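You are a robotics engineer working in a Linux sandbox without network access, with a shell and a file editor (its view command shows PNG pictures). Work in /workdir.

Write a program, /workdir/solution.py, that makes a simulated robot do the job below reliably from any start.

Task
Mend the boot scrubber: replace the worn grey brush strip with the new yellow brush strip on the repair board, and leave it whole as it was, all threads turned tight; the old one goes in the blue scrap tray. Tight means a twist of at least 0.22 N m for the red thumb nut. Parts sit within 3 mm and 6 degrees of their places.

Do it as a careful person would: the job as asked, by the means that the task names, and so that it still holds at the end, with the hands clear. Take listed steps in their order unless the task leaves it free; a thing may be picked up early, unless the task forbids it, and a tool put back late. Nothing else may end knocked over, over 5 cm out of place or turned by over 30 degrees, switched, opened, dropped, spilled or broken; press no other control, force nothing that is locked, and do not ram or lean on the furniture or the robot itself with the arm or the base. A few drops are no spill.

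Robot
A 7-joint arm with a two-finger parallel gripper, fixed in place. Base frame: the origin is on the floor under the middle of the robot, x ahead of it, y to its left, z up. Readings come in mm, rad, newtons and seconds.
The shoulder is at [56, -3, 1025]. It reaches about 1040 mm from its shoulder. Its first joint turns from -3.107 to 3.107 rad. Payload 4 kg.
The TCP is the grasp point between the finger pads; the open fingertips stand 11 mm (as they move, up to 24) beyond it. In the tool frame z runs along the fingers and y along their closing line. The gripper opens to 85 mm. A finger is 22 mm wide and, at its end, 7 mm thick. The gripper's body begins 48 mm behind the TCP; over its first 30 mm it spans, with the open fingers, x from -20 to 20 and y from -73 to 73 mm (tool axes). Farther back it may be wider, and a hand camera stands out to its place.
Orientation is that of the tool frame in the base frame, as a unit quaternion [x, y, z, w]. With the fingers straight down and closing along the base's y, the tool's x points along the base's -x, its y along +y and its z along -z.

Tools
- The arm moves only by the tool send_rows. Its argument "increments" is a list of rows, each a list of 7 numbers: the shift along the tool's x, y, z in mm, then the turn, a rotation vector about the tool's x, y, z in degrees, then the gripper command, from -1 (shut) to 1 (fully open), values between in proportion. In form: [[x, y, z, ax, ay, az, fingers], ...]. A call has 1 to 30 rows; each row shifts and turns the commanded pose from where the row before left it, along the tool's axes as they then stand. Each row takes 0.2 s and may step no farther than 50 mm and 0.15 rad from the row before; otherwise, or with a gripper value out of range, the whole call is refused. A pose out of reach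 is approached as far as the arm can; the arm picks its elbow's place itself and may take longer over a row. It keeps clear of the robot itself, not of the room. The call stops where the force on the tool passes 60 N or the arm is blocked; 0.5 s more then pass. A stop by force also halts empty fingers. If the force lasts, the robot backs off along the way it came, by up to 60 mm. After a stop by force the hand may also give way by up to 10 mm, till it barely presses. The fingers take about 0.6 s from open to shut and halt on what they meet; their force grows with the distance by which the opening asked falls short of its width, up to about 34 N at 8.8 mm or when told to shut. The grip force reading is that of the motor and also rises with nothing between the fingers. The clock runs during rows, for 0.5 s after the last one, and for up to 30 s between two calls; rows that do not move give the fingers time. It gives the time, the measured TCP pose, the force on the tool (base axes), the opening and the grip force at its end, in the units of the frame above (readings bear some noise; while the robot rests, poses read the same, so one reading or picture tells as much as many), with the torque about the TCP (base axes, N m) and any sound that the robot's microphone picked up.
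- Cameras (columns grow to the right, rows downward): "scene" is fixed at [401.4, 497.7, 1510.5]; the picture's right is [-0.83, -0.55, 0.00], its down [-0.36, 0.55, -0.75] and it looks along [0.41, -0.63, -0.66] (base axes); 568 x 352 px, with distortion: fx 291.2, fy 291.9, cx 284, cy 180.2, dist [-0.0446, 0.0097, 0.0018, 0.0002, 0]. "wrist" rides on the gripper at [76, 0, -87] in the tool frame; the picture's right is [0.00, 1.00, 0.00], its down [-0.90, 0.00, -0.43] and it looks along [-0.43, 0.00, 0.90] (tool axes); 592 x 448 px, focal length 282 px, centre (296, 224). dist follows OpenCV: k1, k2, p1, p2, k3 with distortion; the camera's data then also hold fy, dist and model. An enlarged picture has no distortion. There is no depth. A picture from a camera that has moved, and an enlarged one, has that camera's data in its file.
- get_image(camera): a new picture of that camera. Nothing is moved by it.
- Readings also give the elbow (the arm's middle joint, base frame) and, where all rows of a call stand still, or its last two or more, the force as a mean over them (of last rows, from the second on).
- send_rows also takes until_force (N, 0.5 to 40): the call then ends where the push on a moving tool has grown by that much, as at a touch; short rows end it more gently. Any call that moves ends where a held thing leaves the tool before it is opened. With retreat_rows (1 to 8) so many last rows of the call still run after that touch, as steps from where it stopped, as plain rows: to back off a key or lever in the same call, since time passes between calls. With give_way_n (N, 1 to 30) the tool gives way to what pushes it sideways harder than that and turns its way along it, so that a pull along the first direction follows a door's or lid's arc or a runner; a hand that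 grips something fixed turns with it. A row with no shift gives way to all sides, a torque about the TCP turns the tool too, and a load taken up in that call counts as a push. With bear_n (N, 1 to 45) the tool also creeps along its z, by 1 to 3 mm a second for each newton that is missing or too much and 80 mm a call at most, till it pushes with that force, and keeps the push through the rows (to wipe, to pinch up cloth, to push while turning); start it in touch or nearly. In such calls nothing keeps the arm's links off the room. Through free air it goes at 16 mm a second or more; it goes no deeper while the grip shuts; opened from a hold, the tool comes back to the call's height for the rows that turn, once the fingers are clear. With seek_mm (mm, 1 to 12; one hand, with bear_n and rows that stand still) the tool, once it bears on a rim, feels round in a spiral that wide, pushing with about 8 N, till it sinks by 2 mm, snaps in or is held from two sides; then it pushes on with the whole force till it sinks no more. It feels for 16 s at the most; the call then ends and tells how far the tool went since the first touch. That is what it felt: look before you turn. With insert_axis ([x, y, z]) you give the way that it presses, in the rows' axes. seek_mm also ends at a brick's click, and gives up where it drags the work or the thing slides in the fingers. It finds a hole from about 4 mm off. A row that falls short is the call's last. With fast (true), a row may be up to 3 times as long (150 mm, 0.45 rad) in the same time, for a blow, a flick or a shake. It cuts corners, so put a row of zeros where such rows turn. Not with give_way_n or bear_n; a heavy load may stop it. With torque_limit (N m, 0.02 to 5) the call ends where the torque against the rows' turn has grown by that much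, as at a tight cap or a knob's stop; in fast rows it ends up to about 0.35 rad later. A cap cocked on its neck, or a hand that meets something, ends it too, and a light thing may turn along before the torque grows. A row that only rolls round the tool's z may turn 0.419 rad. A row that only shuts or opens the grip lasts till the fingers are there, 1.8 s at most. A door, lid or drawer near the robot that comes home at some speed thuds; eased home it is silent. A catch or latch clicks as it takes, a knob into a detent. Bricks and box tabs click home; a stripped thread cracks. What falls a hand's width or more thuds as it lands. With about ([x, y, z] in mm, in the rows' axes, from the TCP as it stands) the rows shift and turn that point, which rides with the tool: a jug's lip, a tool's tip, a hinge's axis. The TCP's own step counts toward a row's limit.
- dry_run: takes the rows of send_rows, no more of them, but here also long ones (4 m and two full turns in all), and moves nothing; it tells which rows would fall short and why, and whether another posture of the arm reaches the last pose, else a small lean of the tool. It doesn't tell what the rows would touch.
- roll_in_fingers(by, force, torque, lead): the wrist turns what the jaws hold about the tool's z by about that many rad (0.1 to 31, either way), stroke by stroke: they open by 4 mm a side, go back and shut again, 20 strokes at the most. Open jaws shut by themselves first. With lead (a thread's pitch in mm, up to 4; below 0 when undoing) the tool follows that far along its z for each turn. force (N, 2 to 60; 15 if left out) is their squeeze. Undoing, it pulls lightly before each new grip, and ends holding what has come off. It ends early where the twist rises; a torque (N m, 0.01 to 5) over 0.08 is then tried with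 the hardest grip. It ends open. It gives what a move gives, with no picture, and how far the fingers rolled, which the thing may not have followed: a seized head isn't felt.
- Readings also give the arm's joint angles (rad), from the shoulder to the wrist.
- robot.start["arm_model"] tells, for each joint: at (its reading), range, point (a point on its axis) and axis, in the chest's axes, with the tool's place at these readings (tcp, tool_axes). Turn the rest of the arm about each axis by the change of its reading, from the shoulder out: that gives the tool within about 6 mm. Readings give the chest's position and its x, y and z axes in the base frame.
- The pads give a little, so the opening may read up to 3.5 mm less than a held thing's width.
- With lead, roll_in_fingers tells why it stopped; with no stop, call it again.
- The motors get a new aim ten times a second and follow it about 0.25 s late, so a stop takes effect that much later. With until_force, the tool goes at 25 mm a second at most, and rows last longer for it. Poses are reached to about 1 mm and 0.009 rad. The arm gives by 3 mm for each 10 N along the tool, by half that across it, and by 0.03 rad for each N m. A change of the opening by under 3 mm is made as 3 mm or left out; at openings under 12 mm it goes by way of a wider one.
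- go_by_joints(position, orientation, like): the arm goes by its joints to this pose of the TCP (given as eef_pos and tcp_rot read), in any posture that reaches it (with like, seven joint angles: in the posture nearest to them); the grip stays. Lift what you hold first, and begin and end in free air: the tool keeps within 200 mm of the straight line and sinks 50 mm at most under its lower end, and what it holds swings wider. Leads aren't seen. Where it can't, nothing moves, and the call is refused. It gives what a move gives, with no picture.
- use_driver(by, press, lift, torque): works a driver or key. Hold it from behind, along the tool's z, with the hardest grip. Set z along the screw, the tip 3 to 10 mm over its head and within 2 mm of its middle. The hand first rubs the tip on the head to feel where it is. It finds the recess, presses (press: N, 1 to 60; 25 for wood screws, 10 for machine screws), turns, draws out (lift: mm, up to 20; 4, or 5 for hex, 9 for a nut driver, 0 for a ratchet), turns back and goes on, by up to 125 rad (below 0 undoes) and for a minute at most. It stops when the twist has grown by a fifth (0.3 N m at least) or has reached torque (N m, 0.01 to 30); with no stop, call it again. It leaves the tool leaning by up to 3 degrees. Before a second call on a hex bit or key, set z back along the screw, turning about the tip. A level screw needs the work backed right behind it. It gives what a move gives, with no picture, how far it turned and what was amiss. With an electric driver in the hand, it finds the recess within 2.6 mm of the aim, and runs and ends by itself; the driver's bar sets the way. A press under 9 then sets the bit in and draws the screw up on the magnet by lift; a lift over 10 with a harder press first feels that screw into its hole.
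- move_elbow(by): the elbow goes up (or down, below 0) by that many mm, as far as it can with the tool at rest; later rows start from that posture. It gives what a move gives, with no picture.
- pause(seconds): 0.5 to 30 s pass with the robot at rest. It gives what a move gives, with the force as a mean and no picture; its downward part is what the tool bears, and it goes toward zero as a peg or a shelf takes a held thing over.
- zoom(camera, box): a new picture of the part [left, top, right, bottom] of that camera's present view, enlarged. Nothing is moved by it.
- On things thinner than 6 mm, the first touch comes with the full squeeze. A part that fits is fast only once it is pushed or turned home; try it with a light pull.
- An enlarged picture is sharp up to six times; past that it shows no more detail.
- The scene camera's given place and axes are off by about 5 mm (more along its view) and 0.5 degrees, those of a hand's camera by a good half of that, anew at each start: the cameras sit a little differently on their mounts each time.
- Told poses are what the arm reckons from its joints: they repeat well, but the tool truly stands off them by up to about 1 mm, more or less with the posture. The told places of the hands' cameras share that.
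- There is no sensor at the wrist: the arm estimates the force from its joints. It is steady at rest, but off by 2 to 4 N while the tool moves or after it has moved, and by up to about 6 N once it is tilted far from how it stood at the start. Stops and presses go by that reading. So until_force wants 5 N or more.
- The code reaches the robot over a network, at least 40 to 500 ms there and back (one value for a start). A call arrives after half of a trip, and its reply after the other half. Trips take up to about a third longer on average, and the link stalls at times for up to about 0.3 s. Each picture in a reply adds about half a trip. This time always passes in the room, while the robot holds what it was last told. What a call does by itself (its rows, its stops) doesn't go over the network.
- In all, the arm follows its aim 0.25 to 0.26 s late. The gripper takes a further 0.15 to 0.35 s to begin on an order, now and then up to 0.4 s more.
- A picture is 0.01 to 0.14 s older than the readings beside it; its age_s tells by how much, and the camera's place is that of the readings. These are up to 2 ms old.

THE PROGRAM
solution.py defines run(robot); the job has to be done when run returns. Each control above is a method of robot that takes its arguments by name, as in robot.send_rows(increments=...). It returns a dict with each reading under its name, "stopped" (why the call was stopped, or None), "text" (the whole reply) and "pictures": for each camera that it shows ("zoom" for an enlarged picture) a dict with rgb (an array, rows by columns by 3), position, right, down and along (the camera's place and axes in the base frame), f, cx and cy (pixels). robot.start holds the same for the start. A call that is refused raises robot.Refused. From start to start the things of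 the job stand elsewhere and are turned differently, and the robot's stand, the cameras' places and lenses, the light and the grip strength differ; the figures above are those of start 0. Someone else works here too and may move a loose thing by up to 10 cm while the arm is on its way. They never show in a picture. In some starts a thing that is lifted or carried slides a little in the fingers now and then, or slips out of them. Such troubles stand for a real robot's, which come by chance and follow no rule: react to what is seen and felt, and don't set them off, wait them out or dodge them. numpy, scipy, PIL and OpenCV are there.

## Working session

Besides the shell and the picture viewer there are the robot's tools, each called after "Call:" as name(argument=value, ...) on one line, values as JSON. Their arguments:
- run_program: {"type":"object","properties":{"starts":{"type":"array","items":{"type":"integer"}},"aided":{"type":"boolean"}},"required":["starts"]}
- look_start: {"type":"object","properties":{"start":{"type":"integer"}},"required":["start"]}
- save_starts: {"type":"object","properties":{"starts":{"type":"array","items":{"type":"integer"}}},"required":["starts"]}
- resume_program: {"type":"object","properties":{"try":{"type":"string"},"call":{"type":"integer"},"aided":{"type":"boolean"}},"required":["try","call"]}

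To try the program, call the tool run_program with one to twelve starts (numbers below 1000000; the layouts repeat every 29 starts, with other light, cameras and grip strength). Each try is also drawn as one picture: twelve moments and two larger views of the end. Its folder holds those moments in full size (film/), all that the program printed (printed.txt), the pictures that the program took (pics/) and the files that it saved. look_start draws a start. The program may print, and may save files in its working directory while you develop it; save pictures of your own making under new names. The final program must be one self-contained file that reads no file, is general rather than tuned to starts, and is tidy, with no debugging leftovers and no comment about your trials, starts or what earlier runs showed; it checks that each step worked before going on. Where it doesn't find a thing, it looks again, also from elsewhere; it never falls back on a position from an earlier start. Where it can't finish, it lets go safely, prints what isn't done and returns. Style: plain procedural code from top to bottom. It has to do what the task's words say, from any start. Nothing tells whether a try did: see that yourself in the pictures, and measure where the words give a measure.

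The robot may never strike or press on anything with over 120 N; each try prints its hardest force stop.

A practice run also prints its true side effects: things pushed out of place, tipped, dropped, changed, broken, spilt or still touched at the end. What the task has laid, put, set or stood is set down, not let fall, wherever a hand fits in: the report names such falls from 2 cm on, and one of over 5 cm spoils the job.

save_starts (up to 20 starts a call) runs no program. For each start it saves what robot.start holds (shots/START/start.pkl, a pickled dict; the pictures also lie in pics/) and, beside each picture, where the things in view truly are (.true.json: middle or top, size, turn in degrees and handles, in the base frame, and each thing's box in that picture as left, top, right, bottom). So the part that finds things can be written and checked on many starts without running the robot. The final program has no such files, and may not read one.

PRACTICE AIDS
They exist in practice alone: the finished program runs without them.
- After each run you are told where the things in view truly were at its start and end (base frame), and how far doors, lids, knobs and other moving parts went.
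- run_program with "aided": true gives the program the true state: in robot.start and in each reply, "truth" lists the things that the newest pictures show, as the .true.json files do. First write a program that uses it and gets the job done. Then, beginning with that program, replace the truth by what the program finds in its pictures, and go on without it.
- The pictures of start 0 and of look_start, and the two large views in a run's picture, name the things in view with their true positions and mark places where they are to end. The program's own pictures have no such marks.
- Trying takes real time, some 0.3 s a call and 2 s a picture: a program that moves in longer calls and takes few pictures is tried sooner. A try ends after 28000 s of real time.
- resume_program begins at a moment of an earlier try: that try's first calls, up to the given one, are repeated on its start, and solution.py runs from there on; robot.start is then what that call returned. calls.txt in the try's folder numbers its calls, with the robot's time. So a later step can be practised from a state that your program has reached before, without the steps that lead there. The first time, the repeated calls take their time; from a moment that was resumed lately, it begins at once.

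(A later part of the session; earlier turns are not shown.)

```bash
cd /workdir; wc -l core.py; sed -n 1,420p core.py
```

```text
1114 core.py
"""Mend the boot scrubber: swap its worn brush strip for the new one.

Both thumb nuts and both side brushes come off and are set down on the board, the worn strip goes
into the scrap tray, the new one into its slot, and the side brushes and nuts go back on.

Lengths are in mm, angles in degrees, and poses are 4x4 matrices. A part's axes start in the middle
of its top face, x along its length and z up. The frame's axes start on the board under its middle,
with y running from stud to stud.
"""
from itertools import combinations, product
from types import SimpleNamespace

import cv2
import numpy as np
from scipy.optimize import least_squares
from scipy.spatial.transform import Rotation

UP = np.array([0.0, 0.0, 1.0])

# The scrubber; heights are above the board.
STUD_Y = 95.0
SLOTS_X = (-81.0, -27.0, 27.0, 81.0)
LUG_TOP, STRIP_TOP, WALL_TOP, BRUSH_TOP, STUD_TOP, NUT_TOP = 13.0, 26.0, 42.0, 98.0, 107.0, 115.3
THREAD_PITCH = 1.0
THREAD_LENGTH = 5.2     # how far a nut runs from the thread's start down to its seat
TWIST_LIMIT = 0.33      # N m: the 0.22 asked for, with a margin for the noise of the reading

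# The robot.
WRIST_BEHIND_TCP, WRIST_REACH = 310.0, 734.0
ELBOW_UP = [0, 0.6, 0, 1.2, 0, 1.3, 0]
LOOKOUTS = [(600, -80), (560, 200), (520, -340), (420, -80), (700, 0)]
LOOKOUT_HEIGHT = 1100.0
NUT_DROPS = (200.0, 480.0)  # how far below the camera the nuts may be at a lookout
TRAVEL_HEIGHT = 158.0   # of the TCP above the board: the fingertips clear the whole scrubber
HALF_STROKE = 120.0     # the wrist turns a nut this far to either side of its middle

# How far a fit may move a pose: along, then about, its x, y and z.
FLAT = np.array([20, 20, 0, 0, 0, 20])
LYING = np.array([20, 20, 2, 0, 0, 20])
LOOSE = np.array([20, 20, 20, 0, 10, 20])
PINCHED = np.array([20, 20, 20, 0, 10, 0.5])
ROUND = np.array([20, 20, 40, 10, 10, 0])


# ---------------------------------------------------------------- geometry

def pose_at(position, yaw=0.0):
    pose = np.eye(4)
    pose[:3, :3] = Rotation.from_euler("z", yaw, degrees=True).as_matrix()
    pose[:3, 3] = position
    return pose


def moved(pose, change):
    """The pose shifted along and then turned about its own axes."""
    step = pose_at(change[:3])
    step[:3, :3] = Rotation.from_rotvec(np.array(change[3:], float), degrees=True).as_matrix()
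    return pose @ step


def raised(pose, height):
    return pose_at(height * UP) @ pose


def apply(pose, points):
    return np.asarray(points, float) @ pose[:3, :3].T + pose[:3, 3]


def wrap(angle):
    return (angle + 180) % 360 - 180


def yaw_of(pose):
    return np.degrees(np.arctan2(pose[1, 0], pose[0, 0]))


def tilt_of(pose):
    return np.degrees(np.arccos(min(abs(pose[2, 2]), 1.0)))


def level(pose):
    return pose_at(pose[:3, 3], yaw_of(pose))


def apart(first, second, length=0.0):
    """The largest distance between two poses, over a bar of this length along their x."""
    ends = [(-length / 2, 0, 0), (length / 2, 0, 0)]
    return np.linalg.norm(apply(first, ends) - apply(second, ends), axis=1).max()


def hand_over(pose, lean=0.0, roll=0.0):
    """A tool pose that points down at this one, its camera towards +x and leaning back."""
    return moved(moved(moved(pose, (0, 0, 0, roll, 0, 0)), (0, 0, 0, 0, -lean, 0)), (0, 0, 0, 180, 0, 0))


def hand_points(opening):
    """Points on the underside of the fingers, knuckles, body and camera, in the tool's axes."""
    inner = opening / 2
    fingers = [((-11, 11), (inner, inner + 8 + 0.32 * rise), 23 - rise) for rise in range(0, 40, 6)]
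    body = [((-20, 20), (inner, inner + 34), -30), ((-20, 20), (0, inner + 34), -48), ((-46, 82), (0, 14), -68)]
    return np.array([(x, side * y, z) for xs, ys, z in fingers + body for side in (-1, 1)
                     for x in np.linspace(*xs, 2 + int(np.ptp(xs) / 7))
                     for y in np.linspace(*ys, 2 + int(np.ptp(ys) / 7))])


def room_for(points, things):
    """Each point's distance from the nearest of the things, taken as solid down to the board."""
    room = np.full(points.shape[:-1], np.inf)
    for thing in things:
        x, y, z = np.moveaxis(apply(np.linalg.inv(thing.pose), points), -1, 0)
        for xs, ys, zs in thing.boxes:
            beyond = np.stack([np.maximum(xs[0] - x, x - xs[1]), np.maximum(ys[0] - y, y - ys[1]), z - zs[1]])
            distance = np.linalg.norm(np.maximum(beyond, 0), axis=0) + np.minimum(beyond.max(axis=0), 0)
            room = np.minimum(room, distance)
    return room


# ---------------------------------------------------------------- models of the things
# boxes: the room that a thing takes up, as ranges of x, y and z.
# stencil: patches of its top view, as (colour, weight, range of x, range of y).
# edges: runs of outline, as (shade that falls outwards, points, outward directions, one-sided).

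def straight_edge(shade, start, end, outward, count, one_sided=True):
    return shade, np.linspace(start, end, count), np.tile(np.array(outward, float), (count, 1)), one_sided


def hole_edge(shade, radius, count, span=360.0):
    angles = np.radians(180 + span * ((np.arange(count) + 0.5) / count - 0.5))
    outward = np.column_stack([np.cos(angles), np.sin(angles), 0 * angles])
    return shade, radius * outward, -outward, False


def slab_edges(shade, half_x, half_y):
    ends = [((side * half_x, 4 - half_y, 0), (side * half_x, half_y - 4, 0), (side, 0, 0), 12) for side in (-1, 1)]
    sides = [((6 - half_x, side * half_y, 0), (half_x - 6, side * half_y, 0), (0, side, 0), 45) for side in (-1, 1)]
    return [straight_edge(shade, *run) for run in ends + sides]


def mirrored(colour, weight, xs, ys):
    """A patch and its twin across the middle."""
    return [(colour, weight, xs, ys), (colour, weight, (-xs[1], -xs[0]), (-ys[1], -ys[0]))]


def new_nut(name, seat):
    return SimpleNamespace(
        name=name, kind="nut", seat=seat, pose=None, length=0, width=34, height=17,
        boxes=[((-17, 17), (-17, 17), (-17, 0))],
        stencil=[("dark", 2, (-2.2, 2.2), (-2.2, 2.2)), ("dark", -1, (-7, 7), (-7, 7)), ("red", 2, (-11, 11), (-11, 11))]
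        + mirrored("red", -0.3, (-8, 8), (23, 27)),
        edges=[hole_edge("r", 3.345, 48)], yaws=[0], rise=9, opening=46, lean=0)


def new_side_brush(name, seat):
    return SimpleNamespace(
        name=name, kind="brush", seat=seat, pose=None, length=200, width=30, height=72,
        boxes=[((-100, 100), (-15, 15), (-72, 0)), ((-92, 92), (15, 37), (-68, -17))],
        stencil=[("wood", 3, (-97, 97), (-12, 12)), ("dark", 2, (-80, 80), (18, 24)), ("dark", 0.5, (-2, 2), (-2, 2)),
                 ("wood", -0.5, (-97, 97), (-24, -18))] + mirrored("wood", -1, (104, 114), (-12, 12)),
        edges=slab_edges("tan", 100, 15), yaws=range(0, 360, 4), rise=9, opening=44, lean=15)


def strip_stencil(yellow):
    return ([("yellow", 1.5 if yellow else -1.5, (-68, 68), (-9, 9)), ("wood", -1, (-68, 68), (-9, 9))]
            + mirrored("wood", 1.5, (84, 107), (-15, 15)) + mirrored("wood", -0.7, (114, 122), (-15, 15))
            + mirrored("wood", -0.7, (-105, 105), (22, 28)))


def new_strip(name, seat):
    return SimpleNamespace(
        name=name, kind="strip", seat=seat, pose=None, length=220, width=36, height=18,
        boxes=[((-110, 110), (-18, 18), (-18, 0)), ((-76, 76), (-15, 15), (0, 21))],
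        stencil=strip_stencil(yellow=True),
        edges=slab_edges("tan", 110, 18), yaws=range(0, 180, 4), rise=12, opening=42, lean=20)


def new_tray():
    return SimpleNamespace(
        name="scrap tray", kind="tray", seat=None, pose=None, length=270, width=85, height=30,
        boxes=[((-135, 135), (-42.5, 42.5), (-30, 0))],
        stencil=mirrored("blue", 1, (-132, 132), (28, 40)) + mirrored("blue", 1, (120, 132), (-40, 40))
        + mirrored("blue", -1, (-132, 132), (46, 56)) + mirrored("blue", -1, (139, 149), (-40, 40)),
        edges=slab_edges("b-r", 135, 42.5), yaws=range(0, 180, 3))


def new_frame(pose):
    walls = [straight_edge("g-r", (-104, side * y, WALL_TOP), (104, side * y, WALL_TOP), (0, side * out, 0), 30, out > 0)
             for side in (-1, 1) for y, out in ((115, 1), (111, -1))]
    stencil = [patch for x in SLOTS_X for patch in
               mirrored("wood", 1, (x - 15, x + 15), (84, 107)) + mirrored("wood", -0.5, (x + 21, x + 33), (84, 107))
               + [("wood", -0.5, (x - 9, x + 9), (-68, 68))]] + mirrored("wood", -2, (-100, 100), (114, 124))
    return SimpleNamespace(
        name="scrubber frame", kind="frame", pose=pose, edges=walls, stencil=stencil,
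        boxes=[((-108, 108), (-115, 115), (0, WALL_TOP))]
        + [((-4, 4), (y - 4, y + 4), (0, STUD_TOP)) for y in (-STUD_Y, STUD_Y)])


# ---------------------------------------------------------------- pictures

def ramp(values, low, high):
    return np.clip((values - low) / (high - low), 0, 1)


def camera_pose(picture):
    pose = pose_at(picture["position"])
    pose[:3, :3] = Rotation.from_matrix(np.column_stack([picture[k] for k in ("right", "down", "along")])).as_matrix()
    return pose


def white_of(rgb):
    """The colour of the bright, nearly grey part of a picture."""
    pixels = rgb.reshape(-1, 3).astype(float)
    total = pixels.sum(axis=1)
    bright = pixels[total >= np.median(total)]
    tint = np.ptp(bright, axis=1) / np.maximum(bright.sum(axis=1), 1)
    return np.maximum(np.median(bright[tint <= np.percentile(tint, 70)], axis=0), 1)


def make_view(job, picture):
    """A picture as colour layers (0 to 1) for searching and shades in linear light for edges."""
    r, g, b = cv2.split((picture["rgb"] / job.white).astype(np.float32))
    total = r + g + b + 0.15
    warmth, redness = (r - b) / total, (r - g) / total
    layers = {
        "wood": ramp(warmth, 0.07, 0.12) * ramp(warmth, 0.32, 0.26) * ramp(redness, 0.2, 0.15) * ramp(total, 1.1, 1.6),
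        "red": ramp(np.minimum(redness, (r - 2 * g + b) / total), 0.07, 0.12),
        "blue": ramp(warmth, -0.1, -0.2),
        "yellow": ramp((g - b) / total, 0.11, 0.16),
        "dark": ramp(total, 1.2, 0.85),
        "board": ramp(np.abs(warmth) + np.abs(redness), 0.09, 0.05) * ramp(total, 1.6, 2.0),
    }
    r, g, b = r ** 2.2, g ** 2.2, b ** 2.2
    layers.update({"r": r, "tan": np.minimum((r - b) / 2, g - b), "b-r": b - r, "g-r": 2 * (g - r)})

    centre = np.array([picture["cx"], picture["cy"]]) - 0.5
    across, down = np.meshgrid((np.arange(r.shape[1]) - centre[0]) / picture["f"],
                               (np.arange(r.shape[0]) - centre[1]) / picture["f"])
    beside = np.abs(across) - 0.0037 * job.reply["opening"] - 0.018
    hand = (beside > 0) & (down > 0.1 + 0.55 * np.maximum(beside - 0.16, 0)) | (down > 0.66)
    layers["seen"] = (~hand).astype(np.float32)
    told = camera_pose(picture)
    return SimpleNamespace(told=told, camera=moved(told, job.mount), f=picture["f"], centre=centre, layers=layers)


def look(job, target=None, radius=0.0):
    """The hand camera's whole view, or an enlargement round a point."""
    height, width = job.wrist["rgb"].shape[:2]
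    box = [0, 0, width, height]
    if target is not None:
        x, y, depth = apply(np.linalg.inv(moved(tool_pose(job) @ job.camera_in_tool, job.mount)), target)
        scale = job.wrist["f"] / max(depth, 50)
        half = np.array([width / height, 1]) * np.clip(radius * scale, 38, height / 2)
        middle = np.clip([job.wrist["cx"] + x * scale, job.wrist["cy"] + y * scale], half, [width, height] - half)
        box = [int(round(v)) for v in (*(middle - half), *(middle + half))]
    return make_view(job, job.robot.zoom(camera="wrist", box=box)["pictures"]["zoom"])


def project(view, points):
    local = (points - view.camera[:3, 3]) @ view.camera[:3, :3]
    return local[..., :2] / np.maximum(local[..., 2:], 1.0) * view.f + view.centre


def ray_through(view, pixel):
    """The line of sight through a pixel, scaled to fall by 1 mm."""
    ray = view.camera[:3, :3] @ np.append((pixel - view.centre) / view.f, 1.0)
    return ray / abs(ray[2])


def sample(view, layer, pixels):
    return cv2.remap(view.layers[layer], pixels.astype(np.float32), None, cv2.INTER_LINEAR)


def hide(view, things):
    """Marks what lies behind these things as unseen."""
    for thing in things:
        for box in thing.boxes:
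            corners = apply(thing.pose, list(product(*[(low - 2, high + 2) for low, high in box])))
            hull = cv2.convexHull(np.clip(project(view, corners), -9999, 9999).astype(np.int32))
            cv2.fillConvexPoly(view.layers["seen"], hull, 0.0)
    return view


def plan_grid(centre, radius, cell):
    steps = np.arange(-round(radius / cell), round(radius / cell) + 1) * cell
    x, y = np.meshgrid(steps, steps, indexing="ij")
    return np.dstack([x, y, 0 * x]) + centre


def search(view, stencil, centre, radius, yaws, cell, taken=()):
    """The level pose near the centre at which the stencil matches best, and its score (up to 1)."""
    size = max(np.hypot(np.abs(xs).max(), np.abs(ys).max()) for _, _, xs, ys in stencil)
    size, radius = cell * np.ceil(size / cell), cell * np.ceil(radius / cell)
    pixels = project(view, plan_grid(centre, radius + size, cell))
    plans = {colour: (2 * sample(view, colour, pixels) - 1) * sample(view, "seen", pixels)
             for colour in {patch[0] for patch in stencil}}
    spots = plan_grid(centre, radius, cell)
    barred = sum(2.0 * (np.linalg.norm(spots[..., :2] - place[:2], axis=-1) < 25) for place in taken)
    best = (pose_at(centre), -1.0)
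    for yaw in yaws:
        x, y, _ = np.moveaxis(plan_grid(0, size, cell) @ pose_at(0, yaw)[:3, :3], -1, 0)
        kernels = {colour: np.zeros(x.shape, np.float32) for colour in plans}
        for colour, weight, xs, ys in stencil:
            patch = (x >= xs[0]) & (x <= xs[1]) & (y >= ys[0]) & (y <= ys[1])
            kernels[colour] += weight * patch / patch.sum()
        scores = sum(cv2.matchTemplate(plans[colour], kernels[colour], cv2.TM_CCORR) for colour in plans)
        scores = scores / sum(abs(patch[1]) for patch in stencil) - barred
        top = np.unravel_index(np.argmax(scores), scores.shape)
        if scores[top] > best[1]:
            best = (pose_at(spots[top], yaw), float(scores[top]))
    return best


def trace_edges(view, edges, pose, reach):
    """Looks across each visible point of an outline for the steepest fall of its shade.

    A row holds the model's point (3), the pixel found (2), the mm that a pixel's step means
    across the edge (2) and whether the fall was sharp.
    """
    rows = []
    for shade, points, outward, one_sided in edges:
        world, ways = apply(pose, points), outward @ pose[:3, :3].T
        pixels = project(view, world)
        along = project(view, world + np.cross(pose[:3, 2], ways)) - pixels
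        normal = along[:, ::-1] * [1, -1] / np.maximum(np.linalg.norm(along, axis=1, keepdims=True), 1e-6)
        scale = np.sum((project(view, world + ways) - pixels) * normal, axis=1)
        normal, scale = normal * np.sign(scale)[:, None], np.maximum(np.abs(scale), 1e-3)
        span = np.ceil(min(reach * np.median(scale), 60)) + 4
        offsets = np.arange(-span, span + 0.1, 0.5)
        across = pixels[:, None] + offsets[:, None] * normal[:, None]
        profile = np.mean([sample(view, shade, across + shift * along[:, None]) for shift in (-0.4, 0, 0.4)], axis=0)
        profile = cv2.GaussianBlur(profile, (9, 1), 1.6)
        fall = profile[:, :-6] - profile[:, 6:]
        peak = np.argmax(fall[:, 1:-1], axis=1) + 1
        before, at, after = (fall[np.arange(len(peak)), peak + k] for k in (-1, 0, 1))
        place = offsets[peak + 3] + 0.25 * (before - after) / np.minimum(before - 2 * at + after, -1e-6)
        visible = sample(view, "seen", across[:, 6:-6]).min(axis=1) > 0.9
        if one_sided:
            visible &= np.sum((view.camera[:3, 3] - world) * ways, axis=1) < 1.0
        sharp = (at > 0.04) & (at >= before) & (at >= after)
        rows.append(np.column_stack([points, pixels + place[:, None] * normal, normal / scale[:, None], sharp])[visible])
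    return np.vstack(rows)


def fit_edges(view, edges, guess, reach, freedom):
    """The pose near the guess that lays the outline on the picture, and the share that agrees."""
    change = np.zeros(6)
    pixel = np.linalg.norm(guess[:3, 3] - view.camera[:3, 3]) / view.f
    for width in (reach, reach / 2, min(reach / 2, 0.8)):
        traced = trace_edges(view, edges, moved(guess, change * freedom), width)
        found = traced[traced[:, 7] > 0]
        spread = max(width / 4, 0.6 * pixel)

        def misses(trial):
            pixels = project(view, apply(moved(guess, trial * freedom), found[:, :3]))
            return np.sum((pixels - found[:, 3:5]) * found[:, 5:7], axis=1)

        change = least_squares(lambda trial: np.append(spread * np.arctan(misses(trial) / spread), 0.2 * trial),
                               change).x
    agree = np.abs(misses(change)) < max(min(reach / 5, 0.7), 1.2 * pixel)
    return moved(guess, change * freedom), agree.sum() / max(len(traced), 20)


# ---------------------------------------------------------------- moving the arm

def tool_pose(job):
    pose = pose_at(job.reply["eef_pos"])
    pose[:3, :3] = Rotation.from_quat(job.reply["tcp_rot"]).as_matrix()
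    return pose


def heading(job, tool):
    """How far the wrist is rolled from its middle at this tool pose."""
    away = tool[:2, 3] - job.shoulder[:2]
    return wrap(yaw_of(tool) - np.degrees(np.arctan2(away[1], away[0])))


def within_reach(job, tool):
    """The tool pose, leant back just enough for the wrist to get there."""
    tool = tool.copy()
    sideways = np.cross(tool[:3, 3] - job.shoulder, UP)
    lean = Rotation.from_rotvec(0.25 * sideways / np.linalg.norm(sideways), degrees=True).as_matrix()
    for _ in range(120):
        if np.linalg.norm(apply(tool, -WRIST_BEHIND_TCP * UP) - job.shoulder) <= WRIST_REACH:
            break
        tool[:3, :3] = lean @ tool[:3, :3]
    return tool


def send(job, steps, **options):
    """Sends rows and tells whether they were stopped. Raises LookupError if the load is lost."""
    rows = [[*map(float, step), job.fingers] for step in steps]
    for first in range(0, len(rows), 30):
        job.reply = job.robot.send_rows(increments=rows[first:first + 30], **options)
        if job.held:
            job.held.pose = tool_pose(job) @ job.in_hand
            if job.reply["opening"] < job.held.width - 6:
                part, job.held = job.held, None
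                raise LookupError(f"the {part.name} slipped out of the fingers")
        if job.reply["stopped"]:
            return True
    return False


def go(job, goal, step=35.0, **options):
    """Moves the tool straight to the goal, rolling the way that the wrist allows."""
    start, goal = tool_pose(job), within_reach(job, goal)
    turn = start[:3, :3].T @ goal[:3, :3]
    twist = np.degrees(np.arctan2(turn[1, 0] - turn[0, 1], turn[0, 0] + turn[1, 1]))
    swing = Rotation.from_matrix(turn @ pose_at(0, -twist)[:3, :3]).as_rotvec(degrees=True)
    twist += 360 * round((heading(job, start) - heading(job, goal) - twist) / 360)
    shift = start[:3, :3].T @ (goal[:3, 3] - start[:3, 3])
    count = 1 + int(max(np.linalg.norm(shift) / step, np.hypot(np.linalg.norm(swing), twist) / 7.5))
    path = [moved(np.eye(4), [*shift * t, *swing * t]) @ pose_at(0, twist * t) for t in np.linspace(0, 1, count + 1)]
    hops = [np.linalg.inv(a) @ b for a, b in zip(path, path[1:])]
    steps = [[*hop[:3, 3], *Rotation.from_matrix(hop[:3, :3]).as_rotvec(degrees=True)] for hop in hops]
    return send(job, steps + [np.zeros(6)], **options)


def settle(job, goal, tolerance=0.6):
    """Takes out most of the little by which the joints have missed a goal."""
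    for _ in range(3):
```

```bash
cd /workdir; sed -n 420,800p core.py
```

```text
    for _ in range(3):
        miss = np.linalg.inv(tool_pose(job)) @ within_reach(job, goal)
        turn = Rotation.from_matrix(miss[:3, :3]).as_rotvec(degrees=True)
        if np.hypot(*miss[:2, 3]) < tolerance and abs(miss[2, 3]) < 1.2 and np.abs(turn).max() < 0.6 * tolerance:
            return
        send(job, [np.append(0.6 * miss[:3, 3], 0.5 * turn), np.zeros(6)])


def lower(job, goal, force=8.0):
    """Feels its way down to the goal and returns how far above it the tool has stopped."""
    for _ in range(5):
        before = job.reply["eef_pos"][2]
        if not go(job, goal, step=5.0, until_force=force) or before - job.reply["eef_pos"][2] < 1:
            break
    return job.reply["eef_pos"][2] - goal[2, 3]


def feel_in(job):
    """Bears lightly on the rim that the held part has met and feels round for the hole."""
    send(job, [np.zeros(6)] * 2, bear_n=7, seek_mm=4, insert_axis=(-tool_pose(job)[2, :3]).tolist())


def travel_height(job):
    """The TCP's height at which the hand and its load pass over everything on the board."""
    hang = 0 if job.held is None else job.held.rise + job.held.height + STUD_TOP + 17
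    return job.frame.pose[2, 3] + max(TRAVEL_HEIGHT, hang)


def rise(job):
    tool = tool_pose(job)
    if tool[2, 3] < travel_height(job) - 3:
        go(job, raised(tool, travel_height(job) - tool[2, 3]), step=12.0 if job.held else 25.0)


def travel(job, goal):
    """Goes up and over to the goal, or to the travel height above it."""
    rise(job)
    if go(job, raised(goal, max(travel_height(job) - goal[2, 3], 0)), step=30.0):
        raise RuntimeError(f"the arm was stopped on its way: {job.reply['stopped']}")


def set_fingers(job, opening):
    job.fingers = float(np.clip(opening / 42.5 - 1, -1, 1))
    send(job, [np.zeros(6)])


def roll(job, angle, lead=0.0, step=23.0, **options):
    """Rolls the tool, clockwise from above, following a thread of this lead."""
    count = 1 + int(abs(angle) / step)
    return send(job, [[0, 0, lead * angle / 360 / count, 0, 0, angle / count]] * count, **options)


# ---------------------------------------------------------------- finding things

def others(job, part):
    return [job.frame] + [other for other in job.parts if other is not part and other.pose is not None]


def seat_of(job, part):
    return job.frame.pose @ part.seat


def on_seat(job, part):
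    """Whether the part is at, or straight above, its place in the scrubber."""
    return part.seat is not None and np.linalg.norm((part.pose - seat_of(job, part))[:2, 3]) < 5


def turned_like(part, pose, reference):
    """Of the two ways round that a strip or the tray can be read, the one nearer the reference."""
    flip = part.kind != "brush" and abs(wrap(yaw_of(pose) - yaw_of(reference))) > 90
    return pose @ pose_at(0, 180) if flip else pose


def measure(job, part, guess, freedom=LOOSE):
    """The part's exact pose if it is within a few mm of the guess, else None."""
    if part.kind == "nut":
        view = look(job, guess[:3, 3], 20)
        pose, score = search(view, part.stencil, guess[:3, 3], 12, [0], 0.5)
        pose, share = fit_edges(view, part.edges, pose, 1.5, ROUND)
        return pose if score > 0.25 and share > 0.8 else None
    view = hide(look(job), [job.held] if job.held not in (None, part) else [])
    pose, share = fit_edges(view, part.edges, guess, 5.0, LYING if part.kind == "tray" else freedom)
    return pose if share > 0.7 else None


def spot(job, part, view, centre, radius):
    """Searches a view for the part, on the board or at its seat's height; None if it isn't there."""
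    taken = [other.pose[:3, 3] for other in others(job, part) if other.kind == part.kind]
    heights = [part.height] + ([] if part.seat is None else [part.seat[2, 3]])
    cell = 1.0 if part.kind == "nut" else 2.0
    matches = [search(view, part.stencil, np.append(centre[:2], job.frame.pose[2, 3] + height), radius, part.yaws,
                      cell, taken) for height in heights]
    pose, score = max(matches, key=lambda match: match[1])
    if score < 0.35:
        return None
    if part.kind == "nut":
        return measure(job, part, pose)
    pose, share = fit_edges(view, part.edges, pose, 5.0, LYING)
    return pose if share > 0.55 else None


def viewpoints(job, near):
    """Tool poses that look down on a place, first from close by and then from farther round."""
    for back, aside, height in ((50, 0, 200), (70, 0, 270), (70, 110, 270), (70, -110, 270), (170, 0, 270)):
        place = pose_at(np.append(near[:2], job.frame.pose[2, 3] + height), yaw_of(job.frame.pose))
        yield hand_over(place @ pose_at((-back, aside, 0)), lean=20)


def find(job, part):
    """Looks for the part round the place where it was last seen, then all over the board."""
    places = [apply(job.frame.pose, (-25, y, 0)) for y in (210, -210)]
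    tries = [(tool, place) for tools in zip(*[viewpoints(job, place) for place in places])
             for tool, place in zip(tools, places)]
    if part.pose is not None:
        tries = [(tool, part.pose[:3, 3]) for tool in viewpoints(job, part.pose[:3, 3])] + tries[2:6]
    for tool, place in tries:
        travel(job, tool)
        pose = spot(job, part, hide(look(job), [job.held] if job.held else []), place, 200)
        if pose is not None:
            part.pose = turned_like(part, pose, job.frame.pose)
            return
    raise RuntimeError(f"the {part.name} can't be found")


def shift_frame(job, pose):
    """Takes a new pose of the frame, which carries along whatever sits in it."""
    for part in job.parts:
        if part.pose is not None and part is not job.held and on_seat(job, part):
            part.pose = pose @ np.linalg.inv(job.frame.pose) @ part.pose
    job.frame.pose = pose


def measure_frame(job):
    """Fits the open frame's walls and strips in a new picture; tells whether they were there."""
    covers = [part for part in job.parts if part is job.held or part.kind == "brush"]
    edges = job.frame.edges + [(shade, apply(strip.seat, points), outward @ strip.seat[:3, :3].T, one_sided)
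                               for strip in job.strips if strip is not job.held and on_seat(job, strip)
                               for shade, points, outward, one_sided in strip.edges]
    pose, share = fit_edges(hide(look(job), covers), edges, job.frame.pose, 3.0, FLAT)
    if share > 0.6:
        shift_frame(job, pose)
    return share > 0.6


def find_frame(job):
    """Finds the frame again, by a side brush that sits on it or else by its strips."""
    mounted = [part for part in job.brushes if part is not job.held and on_seat(job, part)]
    if mounted:
        brush = mounted[0]
        riders = [(part, np.linalg.inv(job.frame.pose) @ part.pose) for part in job.parts
                  if part is not job.held and part.pose is not None and on_seat(job, part)]
        find(job, brush)
        job.frame.pose = pose_at(np.append(apply(brush.pose, np.linalg.inv(brush.seat)[:3, 3])[:2], job.frame.pose[2, 3]),
                                 yaw_of(brush.pose) - yaw_of(brush.seat))
        for part, place in riders:
            part.pose = job.frame.pose @ place
        return
    for tool in viewpoints(job, job.frame.pose[:3, 3]):
        travel(job, tool)
        view = hide(look(job), [job.held] if job.held else [])
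        pose, score = search(view, job.frame.stencil, apply(job.frame.pose, STRIP_TOP * UP), 140,
                             yaw_of(job.frame.pose) + np.arange(-45, 46, 1.5), 2.0)
        if score > 0.3:
            shift_frame(job, raised(pose, -STRIP_TOP))
            if measure_frame(job):
                return
    raise RuntimeError("the scrubber's frame can't be found")


def nut_pair(view):
    """The tops of two round red things of a nut's size that stand a stud spacing apart."""
    _, _, stats, centres = cv2.connectedComponentsWithStats((view.layers["red"] > 0.9).astype(np.uint8))
    blobs = [(ray_through(view, centre), 2 * np.sqrt(area / np.pi)) for (_, _, w, h, area), centre in zip(stats, centres)
             if area > 60 and area > 0.6 * w * h and max(w, h) < 1.5 * min(w, h)]
    best, least = None, 0.25
    for (first, first_size), (second, second_size) in combinations(blobs, 2):
        drop = 2 * STUD_Y / np.linalg.norm(first - second)
        sizes = [size / view.f * drop * (ray @ view.camera[:3, 2]) for ray, size in ((first, first_size), (second, second_size))]
        misfit = np.abs(np.array(sizes) / 35 - 1).max()
        if misfit < least and NUT_DROPS[0] < drop < NUT_DROPS[1]:
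            best, least = [view.camera[:3, 3] + drop * ray for ray in (first, second)], misfit
    return best


def frame_from_nuts(job, tops):
    """The frame's pose, with its x pointing away from the robot."""
    middle, span = np.mean(tops, axis=0), tops[1] - tops[0]
    pose = pose_at(middle - NUT_TOP * UP, np.degrees(np.arctan2(span[1], span[0])) - 90)
    return pose if abs(heading(job, pose)) <= 90 else pose @ pose_at(0, 180)


def lay_out(job, pose):
    """Sets up the model of the whole scrubber at this pose of its frame."""
    job.frame = new_frame(pose)
    sides = ((-1, "right"), (1, "left"))
    job.nuts = [new_nut(f"{name} thumb nut", pose_at((0, side * STUD_Y, NUT_TOP))) for side, name in sides]
    job.brushes = [new_side_brush(f"{name} side brush", pose_at((0, side * STUD_Y, BRUSH_TOP), 90 + 90 * side))
                   for side, name in sides]
    job.strips = [new_strip("strip", pose_at((x, 0, STRIP_TOP), 90)) for x in SLOTS_X]
    job.parts = job.nuts + job.brushes + job.strips
    for part in job.parts:
        part.pose = seat_of(job, part)


def sight_scrubber(job, x, y):
    """Looks from high over a place for two thumb nuts on two side brushes."""
    tool = hand_over(pose_at((x, y, LOOKOUT_HEIGHT)), lean=20)
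    job.reply = job.robot.go_by_joints(position=tool[:3, 3].tolist(), like=ELBOW_UP,
                                       orientation=Rotation.from_matrix(tool[:3, :3]).as_quat().tolist())
    job.white = white_of(job.robot.get_image(camera="wrist")["pictures"]["wrist"]["rgb"])
    view = look(job)
    tops = nut_pair(view)
    if tops is None:
        return False
    lay_out(job, frame_from_nuts(job, tops))
    return all(search(view, brush.stencil, brush.pose[:3, 3], 8, [yaw_of(brush.pose)], 2.0)[1] > 0.2
               for brush in job.brushes)


def calibrate(job):
    """Finds how the hand camera truly sits, from views of both nuts' holes from near and far."""
    sightings = []
    for index, nut in enumerate(job.nuts):
        inward = -np.sign(nut.seat[1, 3])
        for back, aside, height, turn, lean in ((50, 130, 170, 0, 20), (50, 0, 170, 0, 20), (0, 0, 60, 0, 22),
                                                (0, 0, 35, 80, 0), (0, 0, 35, -80, 0), (25, 0, 40, 0, 0)):
            place = pose_at(nut.pose[:3, 3], yaw_of(job.frame.pose) + turn)
            travel(job, hand_over(place @ pose_at((-back, inward * aside, height)), lean))
            pose = measure(job, nut, level(nut.pose))
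            if pose is None:
                return False
            camera = tool_pose(job) @ job.camera_in_tool
            sightings.append((index, camera, apply(np.linalg.inv(moved(camera, job.mount)), pose[:3, 3])))
            nut.pose = level(pose)

    def misses(unknown):
        tops = np.column_stack([unknown[6:10].reshape(2, 2), [unknown[10]] * 2])
        rows = [unknown[:6] / [3, 3, 3, 0.3, 0.3, 0.3], [(np.linalg.norm(tops[0] - tops[1]) - 2 * STUD_Y) / 0.3]]
        for index, camera, seen in sightings:
            miss = apply(np.linalg.inv(moved(camera, unknown[:6])), tops[index]) - seen
            distance = np.linalg.norm(seen)
            depth = miss @ seen / distance
            rows += [(miss - depth * seen / distance) / (0.1 + distance / 2000), [depth / (distance / 170) ** 2]]
        return np.concatenate(rows)

    first, second = (nut.pose[:3, 3] for nut in job.nuts)
    fit = least_squares(misses, np.concatenate([job.mount, first[:2], second[:2], first[2:]]))
    if np.abs(fit.fun).max() > 6:
        return False
    job.mount = fit.x[:6]
    lay_out(job, frame_from_nuts(job, np.column_stack([fit.x[6:10].reshape(2, 2), [fit.x[10]] * 2])))
    return True


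def map_board(job):
    """Notes how much bare board there is round each spot, seen from both sides of the scrubber."""
    job.spots = plan_grid(job.frame.pose[:3, 3], 460, 4.0)
    bare = np.zeros(job.spots.shape[:2], bool)
    for y in (-220, 0, 220):
        travel(job, hand_over(job.frame.pose @ pose_at((-110, y, 270)), lean=20))
        view = look(job)
        pixels = project(view, job.spots)
        bare |= (sample(view, "board", pixels) > 0.5) & (sample(view, "seen", pixels) > 0.5)
    under_frame = room_for(job.spots, [job.frame]) < 12
    _, regions = cv2.connectedComponents(cv2.erode((bare | under_frame).astype(np.uint8), np.ones((3, 3))))
    board = regions == regions[len(regions) // 2, len(regions) // 2]
    job.bare_room = 4.0 * cv2.distanceTransform(board.astype(np.uint8), cv2.DIST_L2, 5)


def take_stock(job):
    """Finds the scrubber, the free room beside it, the scrap tray and the new strip."""
    set_fingers(job, 85)
    if not any(sight_scrubber(job, x, y) and calibrate(job) for x, y in LOOKOUTS):
        job.frame = None
        raise RuntimeError("the scrubber can't be found")
    map_board(job)
    job.tray, job.spare = new_tray(), new_strip("new strip", None)
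    job.parts += [job.tray, job.spare]
    find(job, job.tray)
    find(job, job.spare)


def pick_out_worn_strip(job):
    """Tells the grey strip from the yellow ones in the open frame."""
    for tool in viewpoints(job, job.frame.pose[:3, 3]):
        travel(job, tool)
        if not measure_frame(job):
            find_frame(job)
            continue
        view = look(job)
        tufts = [apply(job.frame.pose, plan_grid((x, 0, STRIP_TOP + 14), 6, 1.0) * [1, 8, 1]) for x in SLOTS_X]
        yellow = np.array([sample(view, "yellow", project(view, points)).mean() for points in tufts])
        if np.sort(yellow)[0] < 0.5 * np.sort(yellow)[1]:
            break
    else:
        raise RuntimeError("the worn strip can't be told from the others")
    job.worn = job.strips[np.argmin(yellow)]
    job.worn.name, job.worn.stencil = "worn strip", strip_stencil(yellow=False)
    job.spare.seat = job.worn.seat
    job.strips.append(job.spare)


# ---------------------------------------------------------------- picking up and setting down

def hand_room(job, part, tool):
    return room_for(apply(tool, hand_points(part.opening)), others(job, part)).min()


def choose_grasp(job, part):
    """The hand's pose in the part's axes: the plainest one that keeps clear of the neighbours."""
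    if part.kind == "nut":
        ways = [(turn, lean, 0, 0) for turn in range(0, 360, 15) for lean in (0, -20, 20)]
    else:
        ways = [(turn, part.lean, tip, -np.sign(tip) * 1.5) for turn in (0, 180) for tip in (0, -6, 6, -12, 12)]
    best, top_score = None, -np.inf
    for turn, lean, tip, aside in ways:
        grasp = hand_over(pose_at(part.rise * UP, turn) @ pose_at((0, aside, 0)), lean, tip)
        tool = level(part.pose) @ grasp
        twist = abs(heading(job, tool))
        score = (min(hand_room(job, part, tool), 8 if part.kind == "nut" else 2)
                 - 0.004 * twist - 20 * (twist > 150) - 0.15 * abs(tip) - 0.35 * abs(lean - part.lean))
        if score > top_score:
            best, top_score = grasp, score
    return best


def reach_for(job, part):
    """Brings the open fingers round the part, looking again at each stage of the way down."""
    rise(job)
    set_fingers(job, part.opening)
    for attempt in range(8):
        if attempt > 0:
            was_seated = on_seat(job, part)
            find(job, part)
            if was_seated and abs(part.pose[2, 3] - seat_of(job, part)[2, 3]) < 4 and not on_seat(job, part):
                find_frame(job)
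        travel(job, level(part.pose) @ choose_grasp(job, part))
        pose = measure(job, part, level(part.pose))
        if pose is None:
            continue
        part.pose = pose
        grasp = choose_grasp(job, part)
        travel(job, level(part.pose) @ grasp)
        above = 22 + max(zs[1] for _, _, zs in part.boxes)
        for height in (above, 0):
            if lower(job, raised(level(part.pose) @ grasp, height)) > 3:
                break
            pose = measure(job, part, level(part.pose))
            if pose is None or apart(pose, part.pose, part.length) > 4:
                break
            part.pose = pose
            if height:
                settle(job, raised(level(pose) @ grasp, height), 0.8)
        else:
            return
    raise RuntimeError(f"the fingers can't get round the {part.name}")


def grip(job, part):
    set_fingers(job, 0)
    if abs(job.reply["opening"] - part.width + 0.5) > 3.5:
        raise LookupError(f"the fingers missed the {part.name}")


def take_hold(job, part):
    """Notes that the gripped part now rides with the hand, square to the finger pads."""
    in_hand = np.linalg.inv(tool_pose(job)) @ part.pose
    if part.kind != "nut":
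        pitch = np.degrees(np.arctan2(-in_hand[0, 2], -in_hand[2, 2]))
        in_hand = moved(moved(pose_at(in_hand[:3, 3] * [1, 0, 1]), (0, 0, 0, 0, pitch, 0)), (0, 0, 0, 180, 0, 0)) \
            @ pose_at(0, 0 if in_hand[0, 0] > 0 else 180)
    job.held, job.in_hand = part, in_hand


def measure_hold(job):
    """Looks at how the held part sits in the fingers; tells whether it could be made out."""
    part = job.held
    pose = measure(job, part, tool_pose(job) @ job.in_hand, PINCHED)
    if pose is not None:
        part.pose, job.in_hand = pose, np.linalg.inv(tool_pose(job)) @ pose
    return pose is not None
```

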